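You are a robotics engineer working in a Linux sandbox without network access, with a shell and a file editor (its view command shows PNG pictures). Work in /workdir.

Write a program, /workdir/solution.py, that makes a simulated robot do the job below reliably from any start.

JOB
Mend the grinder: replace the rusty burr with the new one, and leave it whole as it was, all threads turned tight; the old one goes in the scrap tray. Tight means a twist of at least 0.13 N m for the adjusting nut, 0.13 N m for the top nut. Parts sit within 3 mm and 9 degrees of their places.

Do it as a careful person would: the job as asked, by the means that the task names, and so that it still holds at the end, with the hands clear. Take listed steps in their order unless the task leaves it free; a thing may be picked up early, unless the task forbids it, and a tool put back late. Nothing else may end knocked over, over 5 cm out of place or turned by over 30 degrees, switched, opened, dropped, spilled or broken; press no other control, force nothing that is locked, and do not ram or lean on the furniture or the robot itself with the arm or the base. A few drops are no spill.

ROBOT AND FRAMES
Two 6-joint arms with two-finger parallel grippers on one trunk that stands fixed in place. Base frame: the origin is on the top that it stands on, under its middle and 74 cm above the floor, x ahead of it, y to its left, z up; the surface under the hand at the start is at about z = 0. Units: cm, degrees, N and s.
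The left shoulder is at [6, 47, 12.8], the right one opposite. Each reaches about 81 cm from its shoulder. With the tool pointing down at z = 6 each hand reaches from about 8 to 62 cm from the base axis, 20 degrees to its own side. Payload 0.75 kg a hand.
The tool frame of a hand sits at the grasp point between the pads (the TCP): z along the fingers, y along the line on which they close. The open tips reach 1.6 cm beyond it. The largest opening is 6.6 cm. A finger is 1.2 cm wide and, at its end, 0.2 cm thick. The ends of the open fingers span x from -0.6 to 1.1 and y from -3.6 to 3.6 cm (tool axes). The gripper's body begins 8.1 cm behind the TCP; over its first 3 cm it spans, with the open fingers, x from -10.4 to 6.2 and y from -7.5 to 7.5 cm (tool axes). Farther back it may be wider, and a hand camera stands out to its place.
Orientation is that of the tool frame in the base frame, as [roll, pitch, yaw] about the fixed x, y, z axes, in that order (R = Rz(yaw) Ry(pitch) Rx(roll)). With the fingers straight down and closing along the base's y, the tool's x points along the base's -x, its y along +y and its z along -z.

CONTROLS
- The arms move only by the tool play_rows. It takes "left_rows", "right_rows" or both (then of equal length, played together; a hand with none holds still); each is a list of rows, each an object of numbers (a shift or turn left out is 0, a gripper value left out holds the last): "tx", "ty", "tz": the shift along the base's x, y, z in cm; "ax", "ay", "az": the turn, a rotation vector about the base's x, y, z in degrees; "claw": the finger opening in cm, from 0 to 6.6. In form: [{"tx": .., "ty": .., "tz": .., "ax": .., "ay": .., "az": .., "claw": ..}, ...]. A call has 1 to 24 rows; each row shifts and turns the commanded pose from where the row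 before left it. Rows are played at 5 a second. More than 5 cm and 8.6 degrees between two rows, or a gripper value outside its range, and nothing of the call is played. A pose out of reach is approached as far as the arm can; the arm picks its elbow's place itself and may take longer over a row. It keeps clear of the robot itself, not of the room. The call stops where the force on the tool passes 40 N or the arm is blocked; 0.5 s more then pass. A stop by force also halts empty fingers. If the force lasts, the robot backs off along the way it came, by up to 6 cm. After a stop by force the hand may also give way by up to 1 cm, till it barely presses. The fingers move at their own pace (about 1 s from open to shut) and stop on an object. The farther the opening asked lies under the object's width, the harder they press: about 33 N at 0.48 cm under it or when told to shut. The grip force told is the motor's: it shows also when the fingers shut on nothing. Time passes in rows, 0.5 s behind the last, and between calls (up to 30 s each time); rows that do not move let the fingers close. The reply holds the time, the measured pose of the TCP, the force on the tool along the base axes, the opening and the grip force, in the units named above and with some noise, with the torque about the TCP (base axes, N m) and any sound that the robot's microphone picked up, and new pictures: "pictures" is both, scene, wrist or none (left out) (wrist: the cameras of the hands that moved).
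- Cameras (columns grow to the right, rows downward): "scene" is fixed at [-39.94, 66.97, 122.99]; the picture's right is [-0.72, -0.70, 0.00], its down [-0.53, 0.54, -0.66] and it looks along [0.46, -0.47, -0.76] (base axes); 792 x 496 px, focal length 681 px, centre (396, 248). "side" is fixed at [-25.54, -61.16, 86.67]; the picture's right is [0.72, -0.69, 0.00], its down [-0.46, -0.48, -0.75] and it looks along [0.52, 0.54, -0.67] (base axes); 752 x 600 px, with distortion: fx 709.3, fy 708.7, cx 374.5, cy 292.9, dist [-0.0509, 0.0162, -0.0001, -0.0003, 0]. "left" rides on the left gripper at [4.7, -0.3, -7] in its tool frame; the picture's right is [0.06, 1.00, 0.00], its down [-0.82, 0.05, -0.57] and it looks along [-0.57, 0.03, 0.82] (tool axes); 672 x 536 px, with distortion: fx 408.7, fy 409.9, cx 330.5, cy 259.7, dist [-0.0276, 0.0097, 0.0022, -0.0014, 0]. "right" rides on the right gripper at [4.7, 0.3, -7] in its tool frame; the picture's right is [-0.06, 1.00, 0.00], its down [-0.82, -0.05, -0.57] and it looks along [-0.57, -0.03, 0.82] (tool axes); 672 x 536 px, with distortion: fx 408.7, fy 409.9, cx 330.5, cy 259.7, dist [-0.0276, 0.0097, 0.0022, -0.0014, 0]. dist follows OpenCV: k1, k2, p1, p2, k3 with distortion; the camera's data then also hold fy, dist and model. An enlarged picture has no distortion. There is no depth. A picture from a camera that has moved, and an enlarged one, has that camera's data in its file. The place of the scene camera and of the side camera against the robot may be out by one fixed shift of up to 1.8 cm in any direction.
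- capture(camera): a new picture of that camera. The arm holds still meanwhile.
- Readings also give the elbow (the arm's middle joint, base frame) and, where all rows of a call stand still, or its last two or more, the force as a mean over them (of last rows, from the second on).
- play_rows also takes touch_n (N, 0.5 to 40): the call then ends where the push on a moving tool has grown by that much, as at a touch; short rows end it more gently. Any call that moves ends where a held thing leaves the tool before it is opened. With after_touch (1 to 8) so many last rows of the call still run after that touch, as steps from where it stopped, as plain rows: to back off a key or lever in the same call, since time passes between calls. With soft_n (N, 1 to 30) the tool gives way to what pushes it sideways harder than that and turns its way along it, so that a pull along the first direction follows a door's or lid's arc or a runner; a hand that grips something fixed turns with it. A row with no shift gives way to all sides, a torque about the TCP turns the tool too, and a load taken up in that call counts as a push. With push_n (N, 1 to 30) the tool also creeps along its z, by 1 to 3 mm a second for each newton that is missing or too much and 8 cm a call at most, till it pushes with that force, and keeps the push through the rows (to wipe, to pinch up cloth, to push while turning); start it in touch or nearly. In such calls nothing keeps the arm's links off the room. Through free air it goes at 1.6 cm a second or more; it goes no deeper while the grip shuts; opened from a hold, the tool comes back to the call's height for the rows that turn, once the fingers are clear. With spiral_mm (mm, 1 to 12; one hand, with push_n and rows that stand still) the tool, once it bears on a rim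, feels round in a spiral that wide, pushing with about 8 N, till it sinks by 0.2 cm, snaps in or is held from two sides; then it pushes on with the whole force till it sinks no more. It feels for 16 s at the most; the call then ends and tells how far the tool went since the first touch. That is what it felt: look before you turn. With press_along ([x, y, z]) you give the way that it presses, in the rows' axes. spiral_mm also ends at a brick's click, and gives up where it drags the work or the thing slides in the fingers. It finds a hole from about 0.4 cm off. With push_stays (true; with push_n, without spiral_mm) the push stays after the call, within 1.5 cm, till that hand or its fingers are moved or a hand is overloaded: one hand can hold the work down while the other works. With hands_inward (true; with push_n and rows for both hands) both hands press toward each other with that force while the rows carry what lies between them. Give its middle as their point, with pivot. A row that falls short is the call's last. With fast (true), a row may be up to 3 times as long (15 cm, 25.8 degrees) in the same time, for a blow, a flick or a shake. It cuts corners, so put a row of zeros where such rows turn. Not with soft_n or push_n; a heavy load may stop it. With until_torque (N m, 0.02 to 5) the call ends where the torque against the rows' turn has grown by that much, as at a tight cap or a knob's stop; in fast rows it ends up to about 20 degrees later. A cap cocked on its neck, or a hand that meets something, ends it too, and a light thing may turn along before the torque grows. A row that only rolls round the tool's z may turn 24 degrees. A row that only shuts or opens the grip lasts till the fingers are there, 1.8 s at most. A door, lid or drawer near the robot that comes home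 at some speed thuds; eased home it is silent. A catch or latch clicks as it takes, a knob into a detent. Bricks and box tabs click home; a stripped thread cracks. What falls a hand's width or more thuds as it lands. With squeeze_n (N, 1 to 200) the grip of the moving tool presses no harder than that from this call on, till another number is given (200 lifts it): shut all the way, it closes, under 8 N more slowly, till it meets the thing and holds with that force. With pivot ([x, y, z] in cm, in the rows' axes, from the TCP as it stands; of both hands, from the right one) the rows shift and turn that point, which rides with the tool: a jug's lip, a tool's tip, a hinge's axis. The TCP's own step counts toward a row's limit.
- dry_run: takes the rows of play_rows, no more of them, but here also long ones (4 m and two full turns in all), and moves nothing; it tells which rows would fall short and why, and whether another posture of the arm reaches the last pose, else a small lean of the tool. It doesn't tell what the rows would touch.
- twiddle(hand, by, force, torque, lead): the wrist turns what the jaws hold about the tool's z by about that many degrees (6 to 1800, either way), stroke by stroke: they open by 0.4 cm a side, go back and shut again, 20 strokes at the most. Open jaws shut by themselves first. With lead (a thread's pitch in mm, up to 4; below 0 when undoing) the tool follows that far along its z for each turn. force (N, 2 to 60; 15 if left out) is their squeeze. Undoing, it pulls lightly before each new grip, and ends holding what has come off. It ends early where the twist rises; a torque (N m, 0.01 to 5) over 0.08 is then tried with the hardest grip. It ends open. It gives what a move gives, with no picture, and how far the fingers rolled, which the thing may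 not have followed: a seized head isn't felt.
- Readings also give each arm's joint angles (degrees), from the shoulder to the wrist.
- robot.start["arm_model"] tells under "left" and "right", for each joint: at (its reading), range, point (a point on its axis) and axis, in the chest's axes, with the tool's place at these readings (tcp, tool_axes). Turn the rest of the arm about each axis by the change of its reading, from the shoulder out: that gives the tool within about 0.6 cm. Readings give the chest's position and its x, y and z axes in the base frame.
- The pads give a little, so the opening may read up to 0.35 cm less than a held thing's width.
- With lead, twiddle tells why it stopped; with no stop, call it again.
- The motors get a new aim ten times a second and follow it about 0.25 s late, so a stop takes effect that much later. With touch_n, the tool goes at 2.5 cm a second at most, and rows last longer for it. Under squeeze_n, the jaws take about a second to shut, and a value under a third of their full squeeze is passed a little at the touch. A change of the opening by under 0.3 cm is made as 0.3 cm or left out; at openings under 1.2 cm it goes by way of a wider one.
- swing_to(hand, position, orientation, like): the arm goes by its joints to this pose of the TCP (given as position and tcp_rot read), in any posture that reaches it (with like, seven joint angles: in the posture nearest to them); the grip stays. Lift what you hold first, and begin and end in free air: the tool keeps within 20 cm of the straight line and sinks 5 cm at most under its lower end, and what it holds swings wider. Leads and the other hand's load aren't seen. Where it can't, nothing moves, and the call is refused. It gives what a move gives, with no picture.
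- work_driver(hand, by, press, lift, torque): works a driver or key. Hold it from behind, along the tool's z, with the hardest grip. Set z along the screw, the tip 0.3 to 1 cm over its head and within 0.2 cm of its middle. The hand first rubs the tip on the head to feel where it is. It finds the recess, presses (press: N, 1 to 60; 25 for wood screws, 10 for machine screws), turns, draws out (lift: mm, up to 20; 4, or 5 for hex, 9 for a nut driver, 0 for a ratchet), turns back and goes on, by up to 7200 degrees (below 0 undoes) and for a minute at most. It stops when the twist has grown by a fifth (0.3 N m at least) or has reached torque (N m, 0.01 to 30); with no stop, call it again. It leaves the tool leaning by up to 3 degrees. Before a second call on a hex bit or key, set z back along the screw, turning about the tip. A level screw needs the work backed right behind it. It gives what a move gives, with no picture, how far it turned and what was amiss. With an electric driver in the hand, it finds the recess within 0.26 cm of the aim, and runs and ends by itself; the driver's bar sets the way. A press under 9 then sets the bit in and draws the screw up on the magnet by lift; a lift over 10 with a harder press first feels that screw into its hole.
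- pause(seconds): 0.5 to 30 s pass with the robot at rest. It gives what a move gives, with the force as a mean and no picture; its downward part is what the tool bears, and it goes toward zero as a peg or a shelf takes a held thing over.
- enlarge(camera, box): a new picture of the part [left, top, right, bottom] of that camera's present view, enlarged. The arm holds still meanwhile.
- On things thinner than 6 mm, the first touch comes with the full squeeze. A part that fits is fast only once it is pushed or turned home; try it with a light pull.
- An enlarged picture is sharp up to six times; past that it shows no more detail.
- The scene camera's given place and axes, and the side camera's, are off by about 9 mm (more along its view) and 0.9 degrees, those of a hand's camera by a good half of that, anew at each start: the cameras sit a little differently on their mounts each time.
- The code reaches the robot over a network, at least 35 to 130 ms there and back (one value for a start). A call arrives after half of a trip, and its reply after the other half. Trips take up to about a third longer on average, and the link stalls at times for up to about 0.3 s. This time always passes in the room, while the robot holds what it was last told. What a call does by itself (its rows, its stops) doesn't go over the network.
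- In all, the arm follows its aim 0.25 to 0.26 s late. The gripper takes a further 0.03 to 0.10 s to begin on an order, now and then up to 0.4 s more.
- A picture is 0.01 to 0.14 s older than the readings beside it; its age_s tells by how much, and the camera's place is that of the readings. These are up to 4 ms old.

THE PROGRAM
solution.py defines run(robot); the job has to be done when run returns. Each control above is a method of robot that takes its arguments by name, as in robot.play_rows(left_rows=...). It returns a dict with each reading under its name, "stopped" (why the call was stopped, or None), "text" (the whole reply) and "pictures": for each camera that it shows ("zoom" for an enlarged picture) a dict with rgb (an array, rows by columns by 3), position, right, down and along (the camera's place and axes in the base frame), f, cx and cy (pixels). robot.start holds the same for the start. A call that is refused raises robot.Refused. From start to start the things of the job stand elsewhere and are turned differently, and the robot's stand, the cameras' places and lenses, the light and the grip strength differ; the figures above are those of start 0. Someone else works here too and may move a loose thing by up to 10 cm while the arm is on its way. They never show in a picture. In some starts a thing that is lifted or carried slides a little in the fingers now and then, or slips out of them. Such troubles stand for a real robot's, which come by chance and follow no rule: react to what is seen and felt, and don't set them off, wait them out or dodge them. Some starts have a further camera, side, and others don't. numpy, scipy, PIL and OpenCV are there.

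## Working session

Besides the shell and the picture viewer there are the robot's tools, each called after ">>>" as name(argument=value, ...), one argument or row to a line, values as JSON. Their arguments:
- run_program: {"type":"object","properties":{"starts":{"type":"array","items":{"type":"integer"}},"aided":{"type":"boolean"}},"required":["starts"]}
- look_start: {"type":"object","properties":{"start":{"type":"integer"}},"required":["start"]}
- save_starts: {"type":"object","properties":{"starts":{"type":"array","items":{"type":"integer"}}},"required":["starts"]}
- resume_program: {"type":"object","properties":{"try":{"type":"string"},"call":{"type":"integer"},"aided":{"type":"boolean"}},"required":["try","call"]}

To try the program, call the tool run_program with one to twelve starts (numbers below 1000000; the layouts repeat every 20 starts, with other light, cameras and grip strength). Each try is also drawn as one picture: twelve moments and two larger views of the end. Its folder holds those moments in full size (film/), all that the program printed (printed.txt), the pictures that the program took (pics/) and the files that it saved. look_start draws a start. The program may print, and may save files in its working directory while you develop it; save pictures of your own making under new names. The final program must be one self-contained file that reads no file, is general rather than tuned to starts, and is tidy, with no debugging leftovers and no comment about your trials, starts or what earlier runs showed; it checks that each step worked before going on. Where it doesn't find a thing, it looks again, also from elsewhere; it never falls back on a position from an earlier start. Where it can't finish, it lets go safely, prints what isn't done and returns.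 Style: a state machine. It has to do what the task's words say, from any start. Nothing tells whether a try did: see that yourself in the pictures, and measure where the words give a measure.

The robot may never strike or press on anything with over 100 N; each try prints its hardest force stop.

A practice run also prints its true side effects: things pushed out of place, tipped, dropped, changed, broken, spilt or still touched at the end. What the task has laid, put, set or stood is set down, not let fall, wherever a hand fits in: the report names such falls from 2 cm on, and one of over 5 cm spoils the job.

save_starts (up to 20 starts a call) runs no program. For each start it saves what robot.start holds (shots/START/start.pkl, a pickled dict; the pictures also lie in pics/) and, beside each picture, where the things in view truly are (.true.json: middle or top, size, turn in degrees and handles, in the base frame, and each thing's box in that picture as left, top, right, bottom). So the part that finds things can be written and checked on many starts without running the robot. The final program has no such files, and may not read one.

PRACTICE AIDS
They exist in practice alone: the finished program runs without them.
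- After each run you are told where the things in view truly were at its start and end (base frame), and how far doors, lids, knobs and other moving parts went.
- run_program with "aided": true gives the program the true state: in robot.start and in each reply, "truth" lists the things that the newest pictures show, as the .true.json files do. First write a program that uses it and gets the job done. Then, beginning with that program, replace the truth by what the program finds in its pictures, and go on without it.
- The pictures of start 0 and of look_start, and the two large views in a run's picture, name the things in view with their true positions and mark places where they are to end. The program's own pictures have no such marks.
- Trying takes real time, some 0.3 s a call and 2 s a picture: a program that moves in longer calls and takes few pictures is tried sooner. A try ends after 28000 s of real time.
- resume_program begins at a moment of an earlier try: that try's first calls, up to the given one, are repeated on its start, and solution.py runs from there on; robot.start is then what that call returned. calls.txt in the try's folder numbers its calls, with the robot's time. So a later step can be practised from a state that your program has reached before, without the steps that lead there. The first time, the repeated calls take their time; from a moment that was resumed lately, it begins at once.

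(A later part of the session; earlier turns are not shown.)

```bash
cd /workdir && cat src/a_geom.py src/b_model.py src/c_vision.py
```

```text
from collections import namedtuple

import cv2
import numpy as np
from scipy.ndimage import gaussian_filter1d, map_coordinates
from scipy.optimize import least_squares
from scipy.spatial.transform import Rotation

# ---------------------------------------------------------------- geometry (cm, degrees)

inv = np.linalg.inv
norm = np.linalg.norm


def frame(at=(0, 0, 0), turn=(0, 0, 0)):
    """Rigid transform from a position and a rotation vector."""
    T = np.eye(4)
    T[:3, :3] = Rotation.from_rotvec(np.array(turn, float), degrees=True).as_matrix()
    T[:3, 3] = at
    return T


def upright(x, y, z=0.0, yaw=0.0):
    return frame((x, y, z), (0, 0, yaw))


def apply(T, points):
    return np.asarray(points, float) @ T[:3, :3].T + T[:3, 3]


def turn_of(T):
    return Rotation.from_matrix(T[:3, :3]).as_rotvec(degrees=True)


def twist_of(T):
    return np.r_[T[:3, 3], turn_of(T)]


def yaw_of(T):
    return np.degrees(np.arctan2(T[1, 0], T[0, 0]))


def tilt_of(T):
    return np.degrees(np.arccos(np.clip(abs(T[2, 2]), 0, 1)))


def wrap(angle, period=360.0):
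    return (angle + period / 2) % period - period / 2


def bearing(v):
    return np.degrees(np.arctan2(v[1], v[0]))


def heading(yaw):
    return np.array([np.cos(np.radians(yaw)), np.sin(np.radians(yaw))])


def spread(*sigmas):
    return np.diag(np.square(np.array(sigmas, float)))


def jacobian(function, x):
    here = function(x)
    return np.array([function(x + 1e-3 * d) - here for d in np.eye(len(x))]).T / 1e-3


def shifted(T, by):
    return frame(by) @ T


def levelled(T):
    return upright(*T[:3, 3], yaw_of(T))


def lattice(centre, reach, step):
    line = np.arange(-round(reach / step), round(reach / step) + 1) * step
    return np.stack(np.meshgrid(line, line), -1).reshape(-1, 2) + centre


# ---------------------------------------------------------------- shapes

PAINT = dict(table=(175, 163, 130), wood=(115, 70, 38), red=(150, 42, 34), iron=(52, 51, 50), brass=(135, 95, 20),
             blue=(62, 86, 94), steel=(140, 135, 120), rust=(105, 62, 36), green=(62, 98, 58), black=(24, 23, 20))

# A convex piece. Its outline counts with that weight; a crease shows even against its own paint.
Solid = namedtuple('Solid', 'name paint points weight crease', defaults=(1.0, False))

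# A part of the grinder: the height of its seat, its own height, its width where it is gripped, the height of the
# fingertips on it, the turn after which it fits again (0: any), and the pitch and length of its thread.
Part = namedtuple('Part', 'shape seat height width tips period pitch thread', defaults=(0, 0.0, 0.0))


def lathe(*profile, at=(0, 0)):
    """Points of a turned shape from (radius, z) pairs."""
    ring = np.array([heading(a) for a in np.arange(0, 360, 5.0)])
    return np.concatenate([np.c_[r * ring + at, np.full(len(ring), z)] for r, z in profile])


def block(*profile, corner=0.0):
    """Points of a square shape from (half width, z) pairs."""
    angles = np.add.outer(np.arange(4) * 90.0, np.linspace(0, 90, 5) if corner else [45.0])
    return np.array([[*((half - corner) * np.sign(heading(row.mean())) + corner * heading(a)), z]
                     for half, z in profile for row in angles for a in row])


def placed(solids, T):
    return [solid._replace(points=apply(T, solid.points)) for solid in solids]


def radius_of(solids):
    return max(norm(solid.points[:, :2], axis=1).max() for solid in solids)


def fingers(opening):
    shape = np.array([(0.85, 0.2, 1.6), (0.85, -0.012, 1.6), (-0.12, -0.015, 1.6), (1.76, 2.16, -2.9), (2.3, 9, -2.6),
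                      (-2.95, 0.78, -6.1), (-2.95, 9, -6.1)]) + (0, opening / 2, 0)
    return [Solid('finger', 'black', shape * (1, side, 1)) for side in (1, -1)]


def burr_shape(paint):
    return [Solid('cone', paint, lathe((1.75, 0), (1.75, 0.3), (1.25, 2.0)), 0.5),
            Solid('neck', paint, lathe((1.25, 2.0), (1.25, 3.6)), 0.5),
            Solid('face', paint, lathe((1.25, 3.6)), 1, True),
            Solid('hole', 'black', block((0.65, 3.6)), 1, True)]


def crank_shape():
    x = np.linspace(1.1, 7.9, 10)
    y = 0.71 * np.sin((x - 1.27) / 7.2 * 2 * np.pi)
    across = [0.56 * heading(90 + np.degrees(np.arctan(slope))) for slope in np.gradient(y, x)]
    cuts = [[(*(p + side * d), z) for side in (-1, 1) for z in (0, 0.33)] for p, d in zip(np.c_[x, y], across)]
    return [*[Solid('arm', 'iron', np.array(a + b)) for a, b in zip(cuts, cuts[1:])],
            Solid('arm', 'iron', lathe((0.98, 0), (0.98, 0.33), at=(8.5, 0))),
            Solid('hub', 'iron', lathe((1.3, 0), (1.3, 1.4))),
            Solid('hole', 'black', block((0.44, 1.4)), 1, True),
            Solid('stem', 'wood', lathe((0.55, 0.3), (0.65, 1.9), at=(8.5, 0)), 0),
            Solid('knob', 'wood', lathe((0.8, 1.7), (1.27, 2.14), (1.27, 3.28), (0.8, 3.7), at=(8.5, 0)))]


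def ring_shape(paint, radius, height, hole):
    return [Solid('wall', paint, lathe((radius, 0), (radius, height)), 0.5),
            Solid('face', paint, lathe((radius, height)), 1, True), hole]


PARTS = {
    'rusty burr': Part(burr_shape('rust'), 8.2, 3.6, 2.5, 2.35, 90),
    'burr': Part(burr_shape('steel'), 8.2, 3.6, 2.5, 2.35, 90),
    'cover': Part([Solid('dome', 'red', lathe((5, 0.55), (5, 0.79), (3.9, 1.66), (3, 2.2))),
                   Solid('boss', 'red', lathe((1.575, 2.25), (1.575, 3.65)), 0.4, True),
                   Solid('hole', 'steel', lathe((0.655, 3.7)), 1, True)], 10.3, 3.7, 3.15, 2.6),
    'adjusting nut': Part(ring_shape('brass', 2.09, 1.1, Solid('hole', 'brass', lathe((0.66, 1.1)), 1, True)),
                          14.0, 1.1, 4.2, 0.2, 0, 0.175, 1.1),
    'collar': Part(ring_shape('blue', 1.4, 0.9, Solid('hole', 'black', block((0.44, 0.9)), 1, True)),
                   15.1, 0.9, 2.8, 0.22, 90),
    'crank': Part(crank_shape(), 16.0, 1.4, 2.6, 0.3, 360),
    'top nut': Part([Solid('cap', 'brass', lathe((1.24, 0), (1.24, 1.2), (0.9, 1.77), (0.35, 1.98)))],
                    17.4, 2.0, 2.5, 0.22, 0, 0.1, 0.6)}
UPPER_PARTS = ['cover', 'adjusting nut', 'collar', 'crank', 'top nut']
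TRAY = [Solid('tray', 'green', block((5.2, 0), (5.5, 2.2), corner=1.0))]
TRAY_FLOOR = 0.4
SHAFT_TOP = 18.6
BODY = [Solid('foot', 'wood', block((6.69, 0.1), (6.69, 1.05), corner=0.25)),
        Solid('box', 'wood', block((5.75, 0.9), (5.75, 6.6)), 0),
        Solid('plate', 'wood', block((6.36, 6.85), (6.36, 7.34), corner=0.25)),
        Solid('throat', 'iron', lathe((3, 7.4), (4.8, 10)), 0),
        Solid('hopper', 'iron', lathe((5, 10), (5, 10.8))),
        Solid('bowl', 'black', lathe((4.635, 10.8)), 1, True)]


def shape_of(name):
    return TRAY if name == 'tray' else PARTS[name].shape


def shaft_above(z):
    """What shows of the shaft over that height."""
    sections = [('big square', block, 0.6, 8.6, 11.6, 0), ('thread', lathe, 0.6, 11.8, 14.85, 1),
                ('square', block, 0.4, 15.0, 17.27, 0.5), ('tip', lathe, 0.3, 17.4, 18.5, 1)]
    return [Solid(name, 'steel', form((half, max(low, z)), (half, high)), weight)
            for name, form, half, low, high, weight in sections if high > z + 0.1]


def grinder_shape(stack, heights):
    """The grinder with these parts on its shaft. Only what cannot rattle counts for its outline."""
    solids, top = list(BODY), 0
    for name in stack:
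        part = PARTS[name]
        for solid in placed(part.shape, upright(0, 0, heights[name])):
            loose = solid.name in ('arm', 'knob', 'cone')
            solids += [] if solid.name == 'hole' else [solid._replace(weight=0.01 if loose else solid.weight)]
        top = heights[name] + part.height
    return solids + shaft_above(top)


# ---------------------------------------------------------------- outline tracking

def log_colour(rgb):
    """Brightness and two hue channels; shading and colour cast only add to them."""
    r, g, b = np.moveaxis(np.log(np.asarray(rgb, np.float32) + 10), -1, 0)
    return np.stack([(r + g + b) / 4, 1.6 * (r - g), 1.1 * (g - b)], -1)


class View:
    """An undistorted picture with its pinhole camera and the camera's pose as read."""

    def __init__(self, picture):
        rgb = np.ascontiguousarray(picture['rgb'])
        self.size = np.array(rgb.shape[1::-1])
        self.f = picture['f']
        self.centre = np.array([picture['cx'], picture['cy']]) - 0.5
        if 'dist' in picture:
            ideal = np.array([[self.f, 0, self.centre[0]], [0, self.f, self.centre[1]], [0, 0, 1]])
            real = ideal.copy()
            real[1, 1] = picture['fy']
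            maps = cv2.initUndistortRectifyMap(real, np.array(picture['dist'], float), None, ideal,
                                               rgb.shape[1::-1], cv2.CV_32FC1)
            rgb = cv2.remap(rgb, *maps, cv2.INTER_CUBIC, borderMode=cv2.BORDER_REPLICATE)
        self.rgb = rgb.astype(np.float32)
        u, _, v = np.linalg.svd(np.c_[picture['right'], picture['down'], picture['along']])
        self.read = np.eye(4)
        self.read[:3, :3] = u @ v
        self.read[:3, 3] = picture['position']
        self.levels = {}

    def project(self, points):
        """Pixels of points given in the camera's frame."""
        return self.f * points[..., :2] / np.maximum(points[..., 2:], 0.3) + self.centre

    def inside(self, pixels, margin=0):
        return np.all((pixels >= margin) & (pixels <= self.size - 1 - margin), -1)

    def sample(self, pixels):
        p = pixels.astype(np.float32)
        return cv2.remap(self.rgb, p[..., 0], p[..., 1], cv2.INTER_LINEAR, borderMode=cv2.BORDER_REPLICATE)

    def on_level(self, camera, pixels, z):
        """Where the rays through the pixels meet the level z, for that camera pose."""
        p = np.asarray(pixels, float)
        rays = np.concatenate([(p - self.centre) / self.f, np.ones_like(p[..., :1])], -1) @ camera[:3, :3].T
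        return camera[:3, 3] + rays * (z - camera[2, 3]) / np.minimum(rays[..., 2:], -1e-3)

    def reduced(self, scale):
        """The colours at that scale, and how much of an edge there is across each of eight directions."""
        if scale not in self.levels:
            small = cv2.resize(self.rgb, None, fx=scale, fy=scale, interpolation=cv2.INTER_AREA)
            colour = cv2.GaussianBlur(log_colour(small).astype(np.float32), (0, 0), 0.9)
            down, right = np.gradient(colour, axis=(0, 1))
            total = np.hypot(norm(down, axis=2), norm(right, axis=2)) + 1e-6
            slopes = [norm(c * right + s * down, axis=2) for c, s in map(heading, np.arange(8) * 22.5)]
            edges = [cv2.dilate(d / (d + 0.02) * (d / total) ** 6, np.ones((2, 2))) for d in slopes]
            self.levels = {scale: (colour, np.array(edges, np.float32))}
        return self.levels[scale]


class Outline:
    """Points on the visible outlines of bodies, each given as (solids, pose in the camera), back to front."""

    def __init__(self, view, bodies, traced=None, spacing=5.0):
        solids = [(b, s) for b, (model, _) in enumerate(bodies) for s in model]
        layers = np.zeros(view.size[::-1], np.uint8)
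        samples = []
        for k, (b, solid) in enumerate(solids):
            seen = apply(bodies[b][1], solid.points)
            pixels = view.project(seen)
            hull = cv2.convexHull(pixels.astype(np.float32), returnPoints=False)[:, 0]
            cv2.fillConvexPoly(layers, np.round(pixels[hull] * 8).astype(np.int32), k + 1, shift=3)
            if not solid.weight or (traced is not None and b not in traced):
                continue
            after = np.roll(hull, -1)
            along = pixels[after] - pixels[hull]
            length = norm(along, axis=1) + 1e-9
            ends = np.cumsum(length)
            arc = np.arange(spacing / 2, ends[-1], spacing)
            e = np.searchsorted(ends, arc)
            i, j, t = hull[e], after[e], 1 - (ends[e] - arc) / length[e]
            at = pixels[i] + t[:, None] * along[e]
            t = t * seen[i, 2] / (t * seen[i, 2] + (1 - t) * seen[j, 2])
            points = solid.points[i] + t[:, None] * (solid.points[j] - solid.points[i])
            normal = np.c_[along[e, 1], -along[e, 0]] / length[e, None]
            samples.append(np.c_[np.full(len(e), k), points, at, normal, i, j, t][view.inside(at, 5)])
        rows = np.concatenate(samples) if samples else np.zeros((0, 11))
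        own, at, normal = rows[:, 0].astype(int) + 1, rows[:, 4:6], rows[:, 6:8]

        def layer(offset):
            p = np.clip(np.round(at + offset * normal).astype(int), 0, view.size - 1)
            return layers[p[:, 1], p[:, 0]]

        paints = log_colour([PAINT['table']] + [PAINT[s.paint] for _, s in solids])
        step = paints[layer(2.5)] - paints[own]
        crease = np.array([False] + [s.crease for _, s in solids])[own]
        keep = (layer(-1.5) <= own) & (layer(-3.5) <= own) & (layer(2.5) < own) & (layer(4) < own)
        keep &= crease | (norm(step, axis=1) > 0.05)
        own, rows = own[keep] - 1, rows[keep]
        self.view, self.layers, self.solids, self.rows = view, layers, solids, rows
        self.points, self.pixels, self.normal, self.step = rows[:, 1:4], rows[:, 4:6], rows[:, 6:8], step[keep]
        self.body = np.array([b for b, _ in solids])[own]
        self.weight = np.array([s.weight for _, s in solids], float)[own]
        self.name = np.array([s.name for _, s in solids])[own]
        self.paint = np.array([s.paint for _, s in solids])[own]

    def search(self, reach):
        """Offset along its normal of the likeliest colour edge for each point, and the edge's quality (0 to 1)."""
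        count = len(self.pixels)
        if not count:
            return np.zeros(0), np.zeros(0)
        offsets = np.arange(-reach - 3, reach + 3.01, 0.5)
        line = self.pixels[:, None] + offsets[None, :, None] * self.normal[:, None]
        tangent = self.normal[:, None, ::-1] * [1, -1]
        profile = np.mean([self.view.sample(line + s * tangent) for s in (-2, -1, 0, 1, 2)], 0)
        slope = gaussian_filter1d(profile, 1.8, axis=1, order=1) * 2
        change = gaussian_filter1d(log_colour(profile), 1.8, axis=1, order=1) * 2
        strength = norm(change, axis=2)
        size = norm(self.step, axis=1)
        agree = np.einsum('nkc,nc->nk', change, self.step) / (strength * size[:, None] + 1e-6)
        trust = np.clip(size / 0.7, 0, 1)[:, None]
        strength *= 1 - trust + trust * np.clip(0.25 + agree, 0, 1)
        strength *= self.view.inside(line, 1)
        score = np.sqrt(strength) * np.exp(-0.5 * (offsets / (1.2 * reach)) ** 2)
        peak = np.zeros(score.shape, bool)
        peak[:, 6:-6] = (strength[:, 6:-6] >= strength[:, 5:-7]) & (strength[:, 6:-6] > strength[:, 7:-5])
        best = np.clip(np.argmax(score * peak, 1), 6, len(offsets) - 7)
        n = np.arange(count)
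        quality = np.clip((strength[n, best] - 0.012) / 0.04, 0, 1) * peak[n, best]
        window = best[:, None] + np.arange(-4, 5)
        ridge = np.einsum('nkc,nc->nk', slope[n[:, None], window], slope[n, best])
        top = 1 + np.argmax(ridge[:, 1:-1], 1)
        a, b, c = (ridge[n, top + d] for d in (-1, 0, 1))
        fine = np.clip(0.5 * (a - c) / np.minimum(a - 2 * b + c, -1e-6), -1, 1)
        return offsets[best + top - 4] + 0.5 * fine, quality


class Fit:
    """A body's pose in the camera, fitted to edges about a guess with that covariance in the body's axes."""

    def __init__(self, view, solids, guess, covariance, reach, behind=(), before=()):
        prior = inv(covariance)
        self.view, self.pose, self.support = view, guess, 0.0
        self.outline, self.hit = None, np.zeros(0, bool)
        self.information = np.zeros((6, 6))
        state = np.zeros(6)
        reaches = [reach]
        while reaches[-1] > 3:
            reaches.append(max(3, reaches[-1] * 0.6))
        for reach in reaches + [2.5]:
            outline = Outline(view, [*behind, (solids, self.pose), *before], traced=[len(behind)])
            if len(outline.pixels) < 8:
                return
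            offset, quality = outline.search(reach)
            target = outline.pixels + offset[:, None] * outline.normal

            def misfit(x):
                seen = view.project(apply(guess @ frame(x[:3], x[3:]), outline.points))
                return np.sum((seen - target) * outline.normal, 1)

            slopes = jacobian(misfit, state)
            noise = max(1.5, reach / 2)
            for scale in np.array([0.6, 0.4, 0.3, 0.25, 0.2]) * reach:
                miss = misfit(state)
                weight = outline.weight * quality / (1 + (miss / scale) ** 2) / noise ** 2
                information = slopes.T @ (weight[:, None] * slopes)
                state = state - np.linalg.solve(information + prior, slopes.T @ (weight * miss) + prior @ state)
            self.pose = guess @ frame(state[:3], state[3:])
        self.outline, self.information = outline, information
        self.hit = (np.abs(misfit(state)) < 1.0 + view.f / 1000) & (quality > 0.2)
        self.support = float(np.average(self.hit, weights=outline.weight))

    def share(self, *names):
        """The share of the outline points of these solids that lie on an edge."""
        if self.outline is None:
            return 0.0
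        chosen = np.isin(self.outline.name, names)
        return float(self.hit[chosen].mean()) if chosen.sum() >= 4 else 0.0

    def colour(self, paint):
        """The middling colour just inside the outline of the solids with that paint."""
        chosen = self.outline.paint == paint
        inner = self.outline.pixels[chosen] - 3 * self.outline.normal[chosen]
        return np.median(log_colour(self.view.sample(inner[None])[0]), 0) if chosen.any() else np.full(3, np.inf)


def likeness(colour, paint):
    """From 0 for the table's colour to 1 for the paint's."""
    away, off = (norm((colour - log_colour(PAINT[name])) * (0.5, 1, 1), axis=-1) for name in ('table', paint))
    return away / (away + off + 0.05)


def sweep(view, camera, solids, centre, reach, yaws, before=()):
    """The likeliest upright poses for the solids within reach of the centre, best first, from a grid search."""
    to_camera, size = inv(camera), radius_of(solids)
    middle = (0, 0, np.mean([solid.points[:, 2].mean() for solid in solids]))
    covered = Outline(view, before, traced=[]).layers > 0 if before else np.zeros(view.size[::-1], bool)
    tile = reach / (2 * int(reach / (0.4 * abs(camera[2, 3] - centre[2] - middle[2])) + 0.5) + 1)
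    tiles = []
    for anchor in lattice(centre[:2], reach - tile, 2 * tile):
        seen = apply(to_camera, np.r_[anchor, centre[2]] + middle)
        if 3 < seen[2] < 65 and view.inside(view.project(seen), -10):
            tiles.append((2.0 ** -max(0, int(np.log2(size / 30 * view.f / seen[2]))), seen[2], anchor))
    found = []
    for scale, depth, anchor in sorted(tiles, key=lambda t: t[0]):
        colour, edges = view.reduced(scale)
        step = 2 * depth / (view.f * scale)
        shifts = lattice((0, 0), tile, step)
        for yaw in yaws:
            pose = upright(*anchor, centre[2], yaw)
            outline = Outline(view, [(solids, to_camera @ pose)], spacing=3 / scale)
            if len(outline.pixels) < 12:
                continue
            pixels = view.project(apply(to_camera @ pose, outline.points) + (shifts @ to_camera[:3, :2].T)[:, None])
            column, row = np.moveaxis(np.clip(pixels, 0, view.size - 1).astype(int), -1, 0)
            weight = outline.weight * (view.inside(pixels) & ~covered[row, column])
            limit = np.array(colour.shape[1::-1]) - 1
            on, within = (np.clip((pixels + 0.5) * scale - d * outline.normal, 0, limit).astype(int) for d in (0, 2))
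            direction = np.round(np.degrees(np.arctan2(*outline.normal.T[::-1])) / 22.5).astype(int) % 8
            score = edges[direction, on[..., 1], on[..., 0]]
            for paint in np.unique(outline.paint):
                own = outline.paint == paint
                score[:, own] += likeness(colour[within[:, own, 1], within[:, own, 0]], paint)
            score = (score * weight).sum(1) / np.maximum(weight.sum(1), 0.6 * outline.weight.sum())
            found.append((score.max(), shifted(pose, (*shifts[score.argmax()], 0))))
    poses = []
    for _, pose in sorted(found, key=lambda f: -f[0]):
        if all(norm(apply(pose, (size, 0, 0)) - apply(other, (size, 0, 0))) > size / 3 for other in poses):
            poses.append(pose)
    return poses


def blobs(view, camera, paint, level, least, most):
    """Places on that level of patches of a paint with an area between the two bounds."""
    colour = log_colour(cv2.GaussianBlur(view.rgb, (0, 0), 1.5))
    hue = colour[..., 1] / 1.6 - colour[..., 2] / 1.1
    mask = {'red': hue > 0.3, 'green': (colour[..., 1] < -0.3) & (colour[..., 2] > 0.2)}[paint]
    count, labels = cv2.connectedComponents(cv2.morphologyEx(mask.astype(np.uint8), cv2.MORPH_OPEN, np.ones((3, 3))))
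    places = []
    for label in range(1, count):
        hull = cv2.convexHull(np.argwhere(labels == label)[:, ::-1].astype(np.float32))[:, 0]
        patch = cv2.moments(view.on_level(camera, hull, level)[:, :2].astype(np.float32))
        if least < patch['m00'] < most:
            places.append((patch['m00'], np.array([patch['m10'], patch['m01']]) / patch['m00']))
    return places
```

```bash
cd /workdir && cat src/d_arm.py src/e_calib.py
```

```text
# ---------------------------------------------------------------- an arm

JOINTS = [0, 1, 3, 4, 5, 6]
BAND = np.array([0.2, 0.6, 0.3, 0.3, 0.25, 0.25])       # how far a joint trails its aim before it moves
LEAVE = np.array([0.03, 0.05, 0.05, 0.5, 0.4, 0.4])     # joint errors not worth chasing


def pointing_down(at, yaw, lean=0.0):
    """Tool pose with the camera looking toward the yaw; a lean swings the fingertips that way."""
    return upright(*at, yaw) @ frame(turn=(0, 180 - lean, 0))


def facing(tool):
    return bearing(-tool[:2, 0])


class Arm:
    """Moves one arm in true coordinates, allowing for its joints' offsets and friction."""

    def __init__(self, robot, side):
        self.robot, self.side = robot, side
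        model, chest = robot.start['arm_model'][side], np.array(robot.start['chest position'], float)
        chest = np.round(chest, 1)
        axes = np.array(model['axis'], float)[JOINTS]
        self.axes = axes / norm(axes, axis=1)[:, None]
        self.points = np.array(model['point'], float)[JOINTS] + chest
        self.zero = np.array(model['at'], float)[JOINTS]
        self.limits = np.array(model['range'], float)[JOINTS]
        self.shoulder = self.points[1]
        u, _, v = np.linalg.svd(np.array(model['tool_axes'], float).T)
        self.tip = np.eye(4)
        self.tip[:3, :3], self.tip[:3, 3] = u @ v, model['tcp'] + chest
        self.upper, self.fore, self.length = norm(np.diff([*self.points[[1, 2, 4]], self.tip[:3, 3]], axis=0), axis=1)
        self.handed = np.sign(self.axes[5, 2])
        self.offsets, self.sag = np.zeros(6), np.zeros(6)
        self.note(robot.start)
        self.aim = self.solve(pointing_down(self.read[:3, 3], 0), self.q)
        self.mount = inv(self.read) @ View(robot.start['pictures'][side]).read

    def forward(self, q, slopes=False):
        T, lines = np.eye(4), []
        for axis, point, angle in zip(self.axes, self.points, q - self.zero):
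            lines.append((apply(T, point), T[:3, :3] @ axis))
            T = T @ frame(point, axis * angle) @ frame(-point)
        T = T @ self.tip
        if slopes:
            return T, np.array([np.r_[np.radians(np.cross(a, T[:3, 3] - p)), a] for p, a in lines]).T
        return T

    def solve(self, T, q, free=slice(0, 6), rounds=30):
        q = np.array(q, float)
        for _ in range(rounds):
            now, slopes = self.forward(q, True)
            miss = np.r_[T[:3, 3] - now[:3, 3], turn_of(T @ inv(now))][free]
            if norm(miss) < 1e-3:
                break
            slopes = slopes[free, free]
            step = slopes.T @ np.linalg.solve(slopes @ slopes.T + 1e-5 * np.eye(len(miss)), miss)
            q[free] += step * min(1, 20 / np.abs(step).max())
        return q

    def note(self, reply):
        """Takes over the readings of a reply."""
        side = self.side
        self.read = frame(reply[side + '_position'])
        self.read[:3, :3] = Rotation.from_euler('xyz', reply[side + '_tcp_rot'], degrees=True).as_matrix()
        self.q = self.solve(self.read, np.array(reply[side + '_joint angles'])[JOINTS], rounds=2)
        self.force = np.array(reply[side + '_wrist_force'])
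        self.moment = np.array(reply[side + '_moment'])
        self.opening = reply[side + '_opening']
        self.reply = reply
        return reply

    @property
    def pose(self):
        return self.forward(self.q + self.offsets)

    @property
    def camera(self):
        return self.pose @ self.mount

    def outward(self, at):
        return bearing(np.asarray(at)[:2] - self.shoulder[:2])

    def attitude(self, tool):
        """The tool's lean (a rotation vector) and roll, reckoned from the arm's own plane."""
        own = upright(0, 0, 0, -self.outward(tool[:3, 3])) @ tool
        axis = np.cross((0, 0, -1), own[:3, 2])
        lean = axis * tilt_of(own) / max(norm(axis), 1e-9)
        return np.r_[lean[:2], facing(frame(turn=-lean) @ own)]

    def posed(self, at, attitude):
        lean = frame(turn=(*attitude[:2], 0))
        return upright(*at, self.outward(at)) @ lean @ pointing_down((0, 0, 0), attitude[2])

    def wrist(self, tool):
        return apply(tool, (0, 0, -self.length))

    def spare(self, tool):
        """How much farther the arm could stretch from this pose."""
        return self.upper + self.fore - norm(self.wrist(tool) - self.shoulder)

    def reaches(self, tool):
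        near = norm((self.wrist(tool) - self.shoulder)[:2]) < 18
        return self.spare(tool) > 1.5 and abs(self.attitude(tool)[2]) < 162 and not near

    def eased(self, tool):
        """The pose, leaning outward as far as it takes to reach it."""
        attitude = self.attitude(tool)
        while self.spare(tool) < 1.2 and attitude[1] > -70:
            attitude[1] -= 0.5
            tool = self.posed(tool[:3, 3], attitude)
        return tool

    def balls(self, tool, opening):
        """The hand and the forearm as balls: x, y, z and radius."""
        half = opening / 2
        hand = np.array([(0.3, half + 0.3, 1, 0.7), (0.2, half + 1, -1.5, 1.5), (-0.5, half + 2, -4.5, 2.5),
                         (0, 4.5, -10.5, 3.2), (3.8, 1.5, -9, 2.6), (-7.5, 2, -10.8, 3), (0, 1, -15, 5)])
        hand = np.r_[hand, hand * (1, -1, 1, 1)]
        wrist = self.wrist(tool)
        span = wrist - self.shoulder
        rise = np.arcsin(span[2] / norm(span)) + np.arccos(min(norm(span) / (self.upper + self.fore), 1))
        elbow = self.shoulder + self.upper * np.r_[np.cos(rise) * heading(bearing(span)), np.sin(rise)]
        forearm = np.c_[np.linspace(wrist, elbow, 7), np.full(7, 3.8)]
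        return np.r_[np.c_[apply(tool, hand[:, :3]), hand[:, 3]], forearm]

    @property
    def slack(self):
        """Where in its friction band each joint is aimed."""
        return np.clip(self.aim - self.q - self.sag, -BAND, BAND)

    def play(self, postures, free=True, **options):
        """Aims the joints at these angles in turn, over and above their sag, which moves in free air reveal."""
        start, before, rows = self.q, self.forward(self.aim), []
        for posture in postures:
            turn = 23.9 if np.allclose(self.aim[:5], (posture + self.sag)[:5]) else 8.4
            self.aim = posture + self.sag
            after = self.forward(self.aim)
            step = np.r_[after[:3, 3] - before[:3, 3], turn_of(after @ inv(before))]
            parts = int(max(norm(step[:3]) / 4.5, norm(step[3:]) / turn)) + 1
            rows += [dict(zip(('tx', 'ty', 'tz', 'ax', 'ay', 'az'), (step / parts).tolist()))] * parts
            before = after
        stopped = None
        while rows and not stopped:
            stopped = self.note(self.robot.play_rows(**{self.side + '_rows': rows[:24]}, **options))['stopped']
            rows = rows[24:]
        if stopped:
            self.aim = self.q
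        elif free:
            moved = self.q - start
            slack = np.where(np.abs(moved) > 2 * BAND, 0.5 * (self.slack + BAND * np.sign(moved)), self.slack)
            self.sag = np.clip(self.aim - self.q - slack, -2, 2)
            self.aim = self.q + slack + self.sag
        return stopped

    def anchor(self):
        """Gives the arm its present pose as an outright command, so that its aim is known exactly."""
        tool = self.forward(self.q + self.sag)
        angles = Rotation.from_matrix(tool[:3, :3]).as_euler('xyz', degrees=True)
        self.aim = self.q + self.sag
        self.note(self.robot.swing_to(hand=self.side, position=tool[:3, 3].tolist(), orientation=angles.tolist(),
                                      like=self.reply[self.side + '_joint angles']))

    def glide(self, target, pace=3.0, **options):
        """A straight move of that many cm a row; the wrist rolls the way that its limits allow."""
        target = self.eased(target)
        start, end = (np.r_[T[:3, 3], self.attitude(T)] for T in (self.pose, target))
        change = end - start
        count = int(max(norm(change[:3]) / pace, norm(change[3:5]) / 5, abs(change[5]) / 7)) + 1
        q, slack, postures = self.q + self.offsets, self.slack, []
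        for point in np.linspace(start, end, count + 1)[1:]:
            following = self.solve(self.eased(self.posed(point[:3], point[3:])), q)
            slack = np.clip(slack + 5 * (following - q), -BAND, BAND)
            q = following
            postures.append(q - self.offsets + slack)
        return self.play(postures, **options)

    def nudge(self, target, rows=1, **options):
        """A short move in which each joint is first taken across its friction band."""
        now = self.q + self.offsets
        goal = self.solve(target, now)
        goal[3:] = np.where(np.abs(goal - now) < LEAVE, now, goal)[3:]
        step = self.solve(target, goal, slice(0, 3)) - now
        moving = np.abs(step) > np.minimum(LEAVE, 0.05)
        slack = np.where(moving, BAND * np.sign(step), 0.5 * self.slack)
        return self.play([self.q + slack + moving * step * t for t in np.linspace(0, 1, rows + 1)[1:]], **options)

    def miss(self, target):
        """How far the tool is from the target: sideways, in height, and turned."""
        pose = self.pose
        shift = pose[:3, 3] - target[:3, 3]
        return norm(shift[:2]), abs(shift[2]), norm(turn_of(inv(pose) @ target))

    def settle(self, target, sideways=0.05, height=0.12, tries=12):
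        for _ in range(tries):
            if np.all(np.array(self.miss(target)) < (sideways, height, 0.9)):
                return True
            self.nudge(target)
        return False

    def creep(self, target, step=0.5, **options):
        """A straight move in short steps, each corrected by the readings."""
        rise = target[2, 3] - self.pose[2, 3]
        count = int(abs(rise) / step) + 1
        for left in range(count - 1, -1, -1):
            stopped = self.nudge(shifted(target, (0, 0, -rise * left / count)), rows=2, **options)
            if stopped:
                return stopped
        return None

    def spin(self, by, pace=23.0, sink=0.0, **options):
        """Turns the hand anticlockwise about its axis while the other joints rest, or press down by so many cm."""
        q = self.solve(shifted(self.pose, (0, 0, -sink)), self.q + self.offsets) - self.offsets
        roll = np.eye(6)[5] * self.handed * (by + BAND[5] * np.sign(by))
        return self.play([q + roll * t for t in np.linspace(0, 1, int(abs(by) / pace) + 2)], **options)

    def grip(self, opening, **options):
        self.note(self.robot.play_rows(**{self.side + '_rows': [{'claw': float(opening)}]}, **options))
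        return self.opening

    def look(self, box=None):
        if box is None:
            return View(self.robot.capture(camera=self.side)['pictures'][self.side])
        return View(self.robot.enlarge(camera=self.side, box=[int(b) for b in box])['pictures']['zoom'])

    def hand(self):
        """The fingers as a body in the hand's camera."""
        return fingers(self.opening), inv(self.mount)


# ---------------------------------------------------------------- calibration

class Calibration:
    """Kalman filter over both arms' joint offsets and camera mounts and the grinder's place."""

    def __init__(self, arms):
        self.arms = arms
        self.mounts = [arm.mount for arm in arms]
        self.state = np.zeros(27)
        self.covariance = spread(*[1.2, 1.5, 2, 2.5, 2.5, 3, 0.05, 0.05, 0.06, 0.15, 0.15, 0.15] * 2, 2, 2, 10)
        self.postures = [arm.q for arm in arms]

    @property
    def grinder(self):
        return upright(*self.state[24:26], 0, self.state[26])

    def place_grinder(self, pose, sigma):
        self.state[24:] = *pose[:2, 3], yaw_of(pose)
        self.covariance[24:], self.covariance[:, 24:] = 0, 0
        self.loosen(sigma, 4 * sigma)

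    def loosen(self, shift, turn):
        """The grinder may have been moved by about that much."""
        self.covariance[24:, 24:] += spread(shift, shift, turn)

    def set_mount(self, arm, mount):
        self.mounts[self.arms.index(arm)] = arm.mount = mount

    def camera(self, arm, state):
        k = self.arms.index(arm)
        own = state[12 * k:12 * k + 12]
        return arm.forward(arm.q + own[:6]) @ self.mounts[k] @ frame(own[6:9], own[9:])

    def expected(self, arm, state):
        return inv(self.camera(arm, state)) @ upright(*state[24:26], 0, state[26])

    def predict(self, arm):
        """The grinder's pose in the arm's camera, and its covariance."""
        k = self.arms.index(arm)
        travel = np.minimum(np.abs(arm.q - self.postures[k]) / 30, 1)
        self.covariance[12 * k:12 * k + 6, 12 * k:12 * k + 6] += np.diag(0.03 ** 2 + 0.08 ** 2 * travel)
        self.postures[k] = arm.q
        pose = self.expected(arm, self.state)
        slopes = jacobian(lambda x: twist_of(inv(pose) @ self.expected(arm, x)), self.state)
        return pose, slopes @ self.covariance @ slopes.T

    def update(self, arm, fit):
        weight = inv(np.eye(6) + fit.information @ spread(0.01, 0.01, 0.02, 0.05, 0.05, 0.1)) @ fit.information
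        prior, state = inv(self.covariance), self.state.copy()

        def misfit(x):
            return twist_of(inv(fit.pose) @ self.expected(arm, x))

        for _ in range(2):
            slopes = jacobian(misfit, state)
            normal = prior + slopes.T @ weight @ slopes
            state -= np.linalg.solve(normal, prior @ (state - self.state) + slopes.T @ weight @ misfit(state))
        self.state, self.covariance = state, inv(normal)
        for k, each in enumerate(self.arms):
            own = state[12 * k:12 * k + 12]
            each.offsets, each.mount = own[:6], self.mounts[k] @ frame(own[6:9], own[9:])
```

```bash
cd /workdir && for f in mk.sh rec.py base2.py ld.py gm.py t1.py e14.py sheet.py; do echo "#### $f"; cat dev/$f; done; ls src_old; ls runs/021_start0 runs/021_start0/pics
```

```text
#### mk.sh
#!/bin/bash
# mk.sh eN
cd /workdir
cat src/[a-e]_*.py dev/rec.py dev/base2.py dev/$1.py > solution.py
python -m py_compile solution.py
#### rec.py
import pickle as _pk, time as _time
class Rec:
    """dev wrapper: logs every call and reply"""
    def __init__(s, robot):
        s._r=robot; s.Refused=robot.Refused; s.start=robot.start; s.log=[]; s.n=0
        s._add('start',{},robot.start)
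    def _add(s,name,kw,r):
        q={k:v for k,v in r.items() if k!='pictures'}
        q['pictures']={c:{k:v for k,v in p.items() if k!='rgb'} for c,p in (r.get('pictures') or {}).items()}
        s.log.append((s.n,name,kw,q))
        with open('log.pkl','ab') as f: _pk.dump(s.log[-1],f)
    def __getattr__(s,name):
        f=getattr(s._r,name)
        def g(**kw):
            s.n+=1
            t0=_time.time(); r=f(**kw); r['real']=_time.time()-t0; s._add(name,kw,r); return r
        return g
#### base2.py
def truth(r): return {t['name']:t for t in r.get('truth',[])}
def show(A,t=''):
    P=A.pose; print(t,'t',A.reply['time'],'p',P[:3,3],'face %.1f tilt %.1f'%(facing(P),tilt_of(P)),'F',A.force,'M',A.moment,'w',A.opening,A.reply[A.side+'_grip_force'],A.reply['stopped'] or '')
def extra(r):
    return ' | '.join(l for l in r['text'].split('\n') if not l.startswith(('left_','right_','chest','time','left joints','right joints')))
#### ld.py
import pickle,glob,json,os,cv2,numpy as np
from scipy.spatial.transform import Rotation as Rot
np.set_printoptions(precision=3,suppress=True,linewidth=170)
def load(run):
    """list of (n,name,kw,reply); replies with pictures get 'file' entries"""
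    L=[]
    with open(f'{run}/log.pkl','rb') as f:
        while True:
            try: L.append(pickle.load(f))
            except EOFError: break
    files=sorted(glob.glob(f'{run}/pics/*.png'),key=lambda f:int(os.path.basename(f).split('_')[0]))
    by={}
    for f in files: by.setdefault(os.path.basename(f)[:-4].split('_')[1],[]).append(f)
    for c,fs in by.items():
        rs=[r['pictures'][c] for n,name,kw,r in L if c in r['pictures']]
        for p,f in zip(rs[::-1],fs[::-1]): p['file']=f
    last={}
    for n,name,kw,r in L:
        if 'left_position' in r: last=r
        r['state']=last
    return L
def pic(p):
    q=dict(p); q['rgb']=cv2.imread(p['file'])[:,:,::-1].copy(); return q
def toolT(r,side):
    T=np.eye(4); T[:3,:3]=Rot.from_euler('xyz',r[side+'_tcp_rot'],degrees=True).as_matrix(); T[:3,3]=r[side+'_position']; return T
def camT(p):
    T=np.eye(4); U,_,V=np.linalg.svd(np.c_[p['right'],p['down'],p['along']]); T[:3,:3]=U@V; T[:3,3]=p['position']; return T
#### gm.py
import sys; sys.path.insert(0,'/workdir/dev')
from ld import *
for f in ('a_geom','b_model','c_vision'): exec(open(f'/workdir/src/{f}.py').read())
def draw(view,bodies,k=1.0,fit=None,gamma=.7):
    im=cv2.resize((255*(view.rgb.clip(0,255)/255)**gamma).astype(np.uint8),None,fx=k,fy=k,interpolation=cv2.INTER_CUBIC)
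    if bodies:
        o=Outline(view,bodies)
        for p in o.pixels: cv2.circle(im,tuple(np.round(((p+.5)*k-.5)*8).astype(int).tolist()),6,(0,255,255),-1,cv2.LINE_AA,3)
    for f in ([] if fit is None else fit if isinstance(fit,list) else [fit]):
      if f.outline is not None:
        for p,h in zip(f.outline.pixels,f.hit): cv2.circle(im,tuple(np.round(((p+.5)*k-.5)*8).astype(int).tolist()),7,(0,255,0) if h else (255,0,255),-1,cv2.LINE_AA,3)
    return im
def sheet(ims,cols,w,out='/workdir/v/a.jpg',asp=.8):
    o=[]
    for im in ims:
        h=int(w*asp); s=min(w/im.shape[1],h/im.shape[0]); im=cv2.resize(im,None,fx=s,fy=s,interpolation=cv2.INTER_AREA)
        c=np.zeros((h,w,3),np.uint8); c[:im.shape[0],:im.shape[1]]=im[:h,:w]; o.append(c)
    while len(o)%cols: o.append(o[0]*0)
    cv2.imwrite(out,np.vstack([np.hstack(o[j:j+cols]) for j in range(0,len(o),cols)])[:,:,::-1],[1,90])
G0=dict(bw=6.8,bz0=.25,bz1=.7,xw=5.75,tw=6.5,tz0=6.4,tz1=6.8,hr=5.0,hz=9.7,cr=5.0,cz1=10.6,c2r=3.9,c2z=11.8,ar=2.06,nr=1.23,nz=18.7,kx=8.4,ky=0,kr=1.2,kz0=18.6,kz1=19.4,hub=1.25)
def gmodel(g):
    g=type('G',(),g)
    return [Solid('foot','wood',block((g.bw,g.bz0),(g.bw,g.bz1),corner=.25)),
            Solid('box','wood',block((g.xw,.9),(g.xw,6.2)),0),
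            Solid('plate','wood',block((g.tw,g.tz0),(g.tw,g.tz1),corner=.25)),
            Solid('hopper','iron',lathe((2.8,7.2),(g.hr,g.hz),(g.hr,10.3))),
            Solid('cover','red',lathe((g.cr,10.3),(g.cr,g.cz1),(g.c2r,g.c2z),(1.3,12.7))),
            Solid('hub','red',lathe((g.hub,12.6),(g.hub,14)),0),
            Solid('adj','brass',lathe((g.ar,14),(g.ar,15.1))),
            Solid('collar','blue',lathe((1.4,15.1),(1.4,16))),
            Solid('crankhub','iron',lathe((1.3,16),(1.3,17.4))),
            Solid('top','brass',lathe((g.nr,17.4),(g.nr,g.nz),(.9,19.15),(.4,19.38))),
            Solid('knob','wood',lathe((.6,16.8),(g.kr,g.kz0),(g.kr,g.kz1),(.7,19.85),at=(g.kx,g.ky)))]
if __name__=='__main__':
    ims=[]
    for run,ns in(('004_start5',(51,52)),('004_start3',(53,54))):
        L=load('/workdir/runs/'+run); T={t['name']:t for t in L[0][3]['truth']}; c=T['top nut']
        W=upright(*c['centre'][:2],0,c['yaw'])
        for n in ns:
            v=View(pic(L[n][3]['pictures']['zoom'])); m=gmodel(G0)
            P=inv(v.read)@W
            red=(v.rgb[...,0]>2.2*v.rgb[...,1])&(v.rgb[...,0]>90); nn,lab,st,cen=cv2.connectedComponentsWithStats(red.astype(np.uint8)); 
            if n in(51,53):
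                u=cen[1+st[1:,4].argmax()]; q=apply(P,[0,0,11.2]); d=(u-v.project(q))*q[2]/v.f; P=frame((*d,0))@P
                f=Fit(v,m,P,[1,1,1,.5,.5,1],25); P0=f.pose
            else: f=Fit(v,m,P0,[.1,.1,.1,.1,.1,.1],6)
            print(f.support,twist_of(inv(P)@f.pose)); ims.append(draw(v,None,1,f))
    sheet(ims,2,792,asp=.7)
#### t1.py
import sys,time; sys.path.insert(0,'/workdir/dev')
from gm import *
for f in('d_arm','e_calib'): exec(open(f'/workdir/src/{f}.py').read())
np.set_printoptions(precision=2)
def replay(s):
    L=load(f'/workdir/runs/021_start{s}')
    class R: start=L[0][3]
    for c,p in R.start['pictures'].items(): p['rgb']=pic(p)['rgb']
    arms={k:Arm(R,k) for k in('left','right')}; T={}; shots=[]
    for n,name,kw,r in L:
        T.update({t['name']:t for t in r.get('truth',[])})
        if name in('capture','enlarge'): shots.append((arms[kw['camera']],r['state'],list(r['pictures'].values())[0]))
    return arms,T,shots,R.start
STACK=['rusty burr']+UPPER_PARTS; H={n:PARTS[n].seat for n in PARTS}
def calibrated(s,verbose=True):
    arms,T,shots,start=replay(s); cal=Calibration(list(arms.values())); c=T['top nut']
    for A in arms.values():
        fits=[]
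        for a,st,p in shots[:6]:
            if a is A: fits.append(Fit(View(pic(p)),fingers(6.6),inv(A.mount),spread(.4,.4,.4,.3,.3,.3),40))
        if verbose:
            for f in fits: print('  mount',A.side,'%.2f'%f.support,twist_of(inv(f.pose)@inv(A.mount)))
        cal.set_mount(A,inv(max(fits,key=lambda f:f.support).pose))
    B=[]
    for a,st,p in shots[:6]: a.note(st); B+=blobs(View(pic(p)),a.camera,'red',11.5,25,140)
    for k in('scene','side'):
        if k in start['pictures']: v=View(start['pictures'][k]); B+=blobs(v,v.read,'red',11.5,25,140)
    if verbose: print(s,'red',[(round(a),np.round(p-c['centre'][:2],1).tolist()) for a,p in B])
    guess=max(B,key=lambda b:b[0])[1]; first=True; bare=[x for x in grinder_shape(STACK,H) if x.name not in('arm','stem','knob')]
    seen=set()
    for k,(a,st,p) in enumerate(shots[6:]):
        if sum(x[0] is a for x in shots[6:6+k])>=3: continue
        a.note(st); v=View(pic(p)); t0=time.time()
        if a not in seen:
            seen.add(a); C=sweep(v,a.camera,bare,(*guess,0),6,np.arange(0,90,6),[a.hand()])
            F=[Fit(v,bare,inv(a.camera)@P,spread(1,1,1,4,4,4),18,before=[a.hand()]) for P in C[:3]]; f=max(F,key=lambda f:f.support)
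            if verbose: print('  acq',np.round([x.support for x in F],2),'%.1fs'%(time.time()-t0))
            W=a.camera@f.pose; k4=round(wrap(c['yaw']-yaw_of(W))/90); f=Fit(v,bare,f.pose@upright(0,0,0,90*k4),spread(1,1,1,4,4,4),4,before=[a.hand()])
            if first: cal.place_grinder(a.camera@f.pose,3); first=False
        else:
            P,C=cal.predict(a); f=Fit(v,grinder_shape(STACK,H),P,4*C+spread(.1,.1,.1,.3,.3,.3),10,before=[a.hand()])
        P,C=cal.predict(a); cal.update(a,f); guess=cal.grinder[:2,3]
        if verbose: print('  ',a.side,'%.2f'%f.support,len(f.hit),twist_of(inv(P@frame((0,0,15)))@f.pose@frame((0,0,15))),cal.state[24:]-[*c['centre'][:2],c['yaw']],a.offsets)
    return arms,T,shots,cal
if __name__=='__main__':
    for s in map(int,sys.argv[1:]): calibrated(s)
#### e14.py
def run(robot):
    robot=Rec(robot); arms=[Arm(robot,'left'),Arm(robot,'right')]; T=truth(robot.start)
    for A,s in zip(arms,(1,-1)):
        at=(13,24*s,30)
        for k,f in enumerate((-130,-60,10)):
            if k: A.spin(70*s)
            else: A.glide(pointing_down(at,f*s))
            T.update(truth(robot.capture(camera=A.side))); show(A,'survey')
    rest=[A.pose for A in arms]
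    c=np.array(T['top nut']['centre'][:2])
    near=min(arms,key=lambda A:norm(A.shoulder[:2]-c))
    for A,s in zip(arms,(1,-1)):
        if A is not near: A.glide(pointing_down((28,45*s,31),0))
    for A in (near,arms[near is arms[0]]):
        s=1 if A.side=='left' else -1; o=A.outward(c); far=max(0,norm(A.shoulder[:2]-c)-55)
        for roll,back,z in ((0,8,29),(-70,5,26),(70,5,26)):
            A.glide(pointing_down([*(c-back*heading(o+roll/(1+far/5))-far*heading(o)),z],o+roll/(1+far/5))); A.look(); show(A,'cal')
        for name,key in(('burr','centre'),('boxmill scrap','top')):
            p=np.array(T[name][key][:2])
            if A is not min(arms,key=lambda A:norm(A.shoulder[:2]-p)): continue
            o=A.outward(p); A.glide(pointing_down([*(p-3*heading(o)),26],o)); A.look(); show(A,name)
            if norm(p-c)>17 and norm(p)>15:
                A.glide(pointing_down([*(p-2*heading(o)),12],o)); A.look(); A.look((180,20,500,275)); A.spin(50); A.look(); A.glide(pointing_down([*(p-3*heading(o)),26],o))
            elif name=='burr':
                C=A.forward(A.aim)
                for f in range(-90,91,30):
                    G=pointing_down([*p,4],f); w=turn_of(G@inv(C)); d=G[:3,3]-C[:3,3]
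                    r=robot.dry_run(**{A.side+'_rows':[dict(tx=d[0],ty=d[1],ax=w[0],ay=w[1],az=w[2]),dict(tz=d[2])]}); print(f,{k:v for k,v in r.items() if k!='pictures'})
        A.glide(pointing_down((28,45*s,31),0)); show(A,'rest')
#### sheet.py
import sys,cv2,numpy as np
# sheet.py out cols width files...
out,cols,w=sys.argv[1],int(sys.argv[2]),int(sys.argv[3])
ims=[]
for f in sys.argv[4:]:
    im=cv2.imread(f); h=int(w*0.8); s=min(w/im.shape[1],h/im.shape[0]); im=cv2.resize(im,None,fx=s,fy=s,interpolation=cv2.INTER_AREA)
    c=np.zeros((h,w,3),np.uint8); c[:im.shape[0],:im.shape[1]]=im[:h,:w]
    cv2.putText(c,f.split('/')[-1][:-4],(3,14),0,0.45,(0,255,255),1); ims.append(c)
while len(ims)%cols: ims.append(ims[0]*0)
cv2.imwrite(out,np.vstack([np.hstack(ims[j:j+cols]) for j in range(0,len(ims),cols)]),[1,90])
a_geom.py
b_model.py
c_vision.py
d_arm.py
e_calib.py
runs/021_start0:
calls.txt
film
film.png
log.pkl
pics
printed.txt
solution.py

runs/021_start0/pics:
000_left.json
000_left.png
000_right.json
000_right.png
000_scene.json
000_scene.png
000_side.json
000_side.png
002_left.json
002_left.png
005_left.json
005_left.png
007_left.json
007_left.png
010_right.json
010_right.png
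012_right.json
012_right.png
014_right.json
014_right.png
018_left.json
018_left.png
021_left.json
021_left.png
024_left.json
024_left.png
028_right.json
028_right.png
030_right.json
030_right.png
033_right.json
033_right.png
035_right.json
035_right.png
045_right.json
045_right.png
047_right.json
047_right.png
048_zoom.json
048_zoom.png
050_right.json
050_right.png
```

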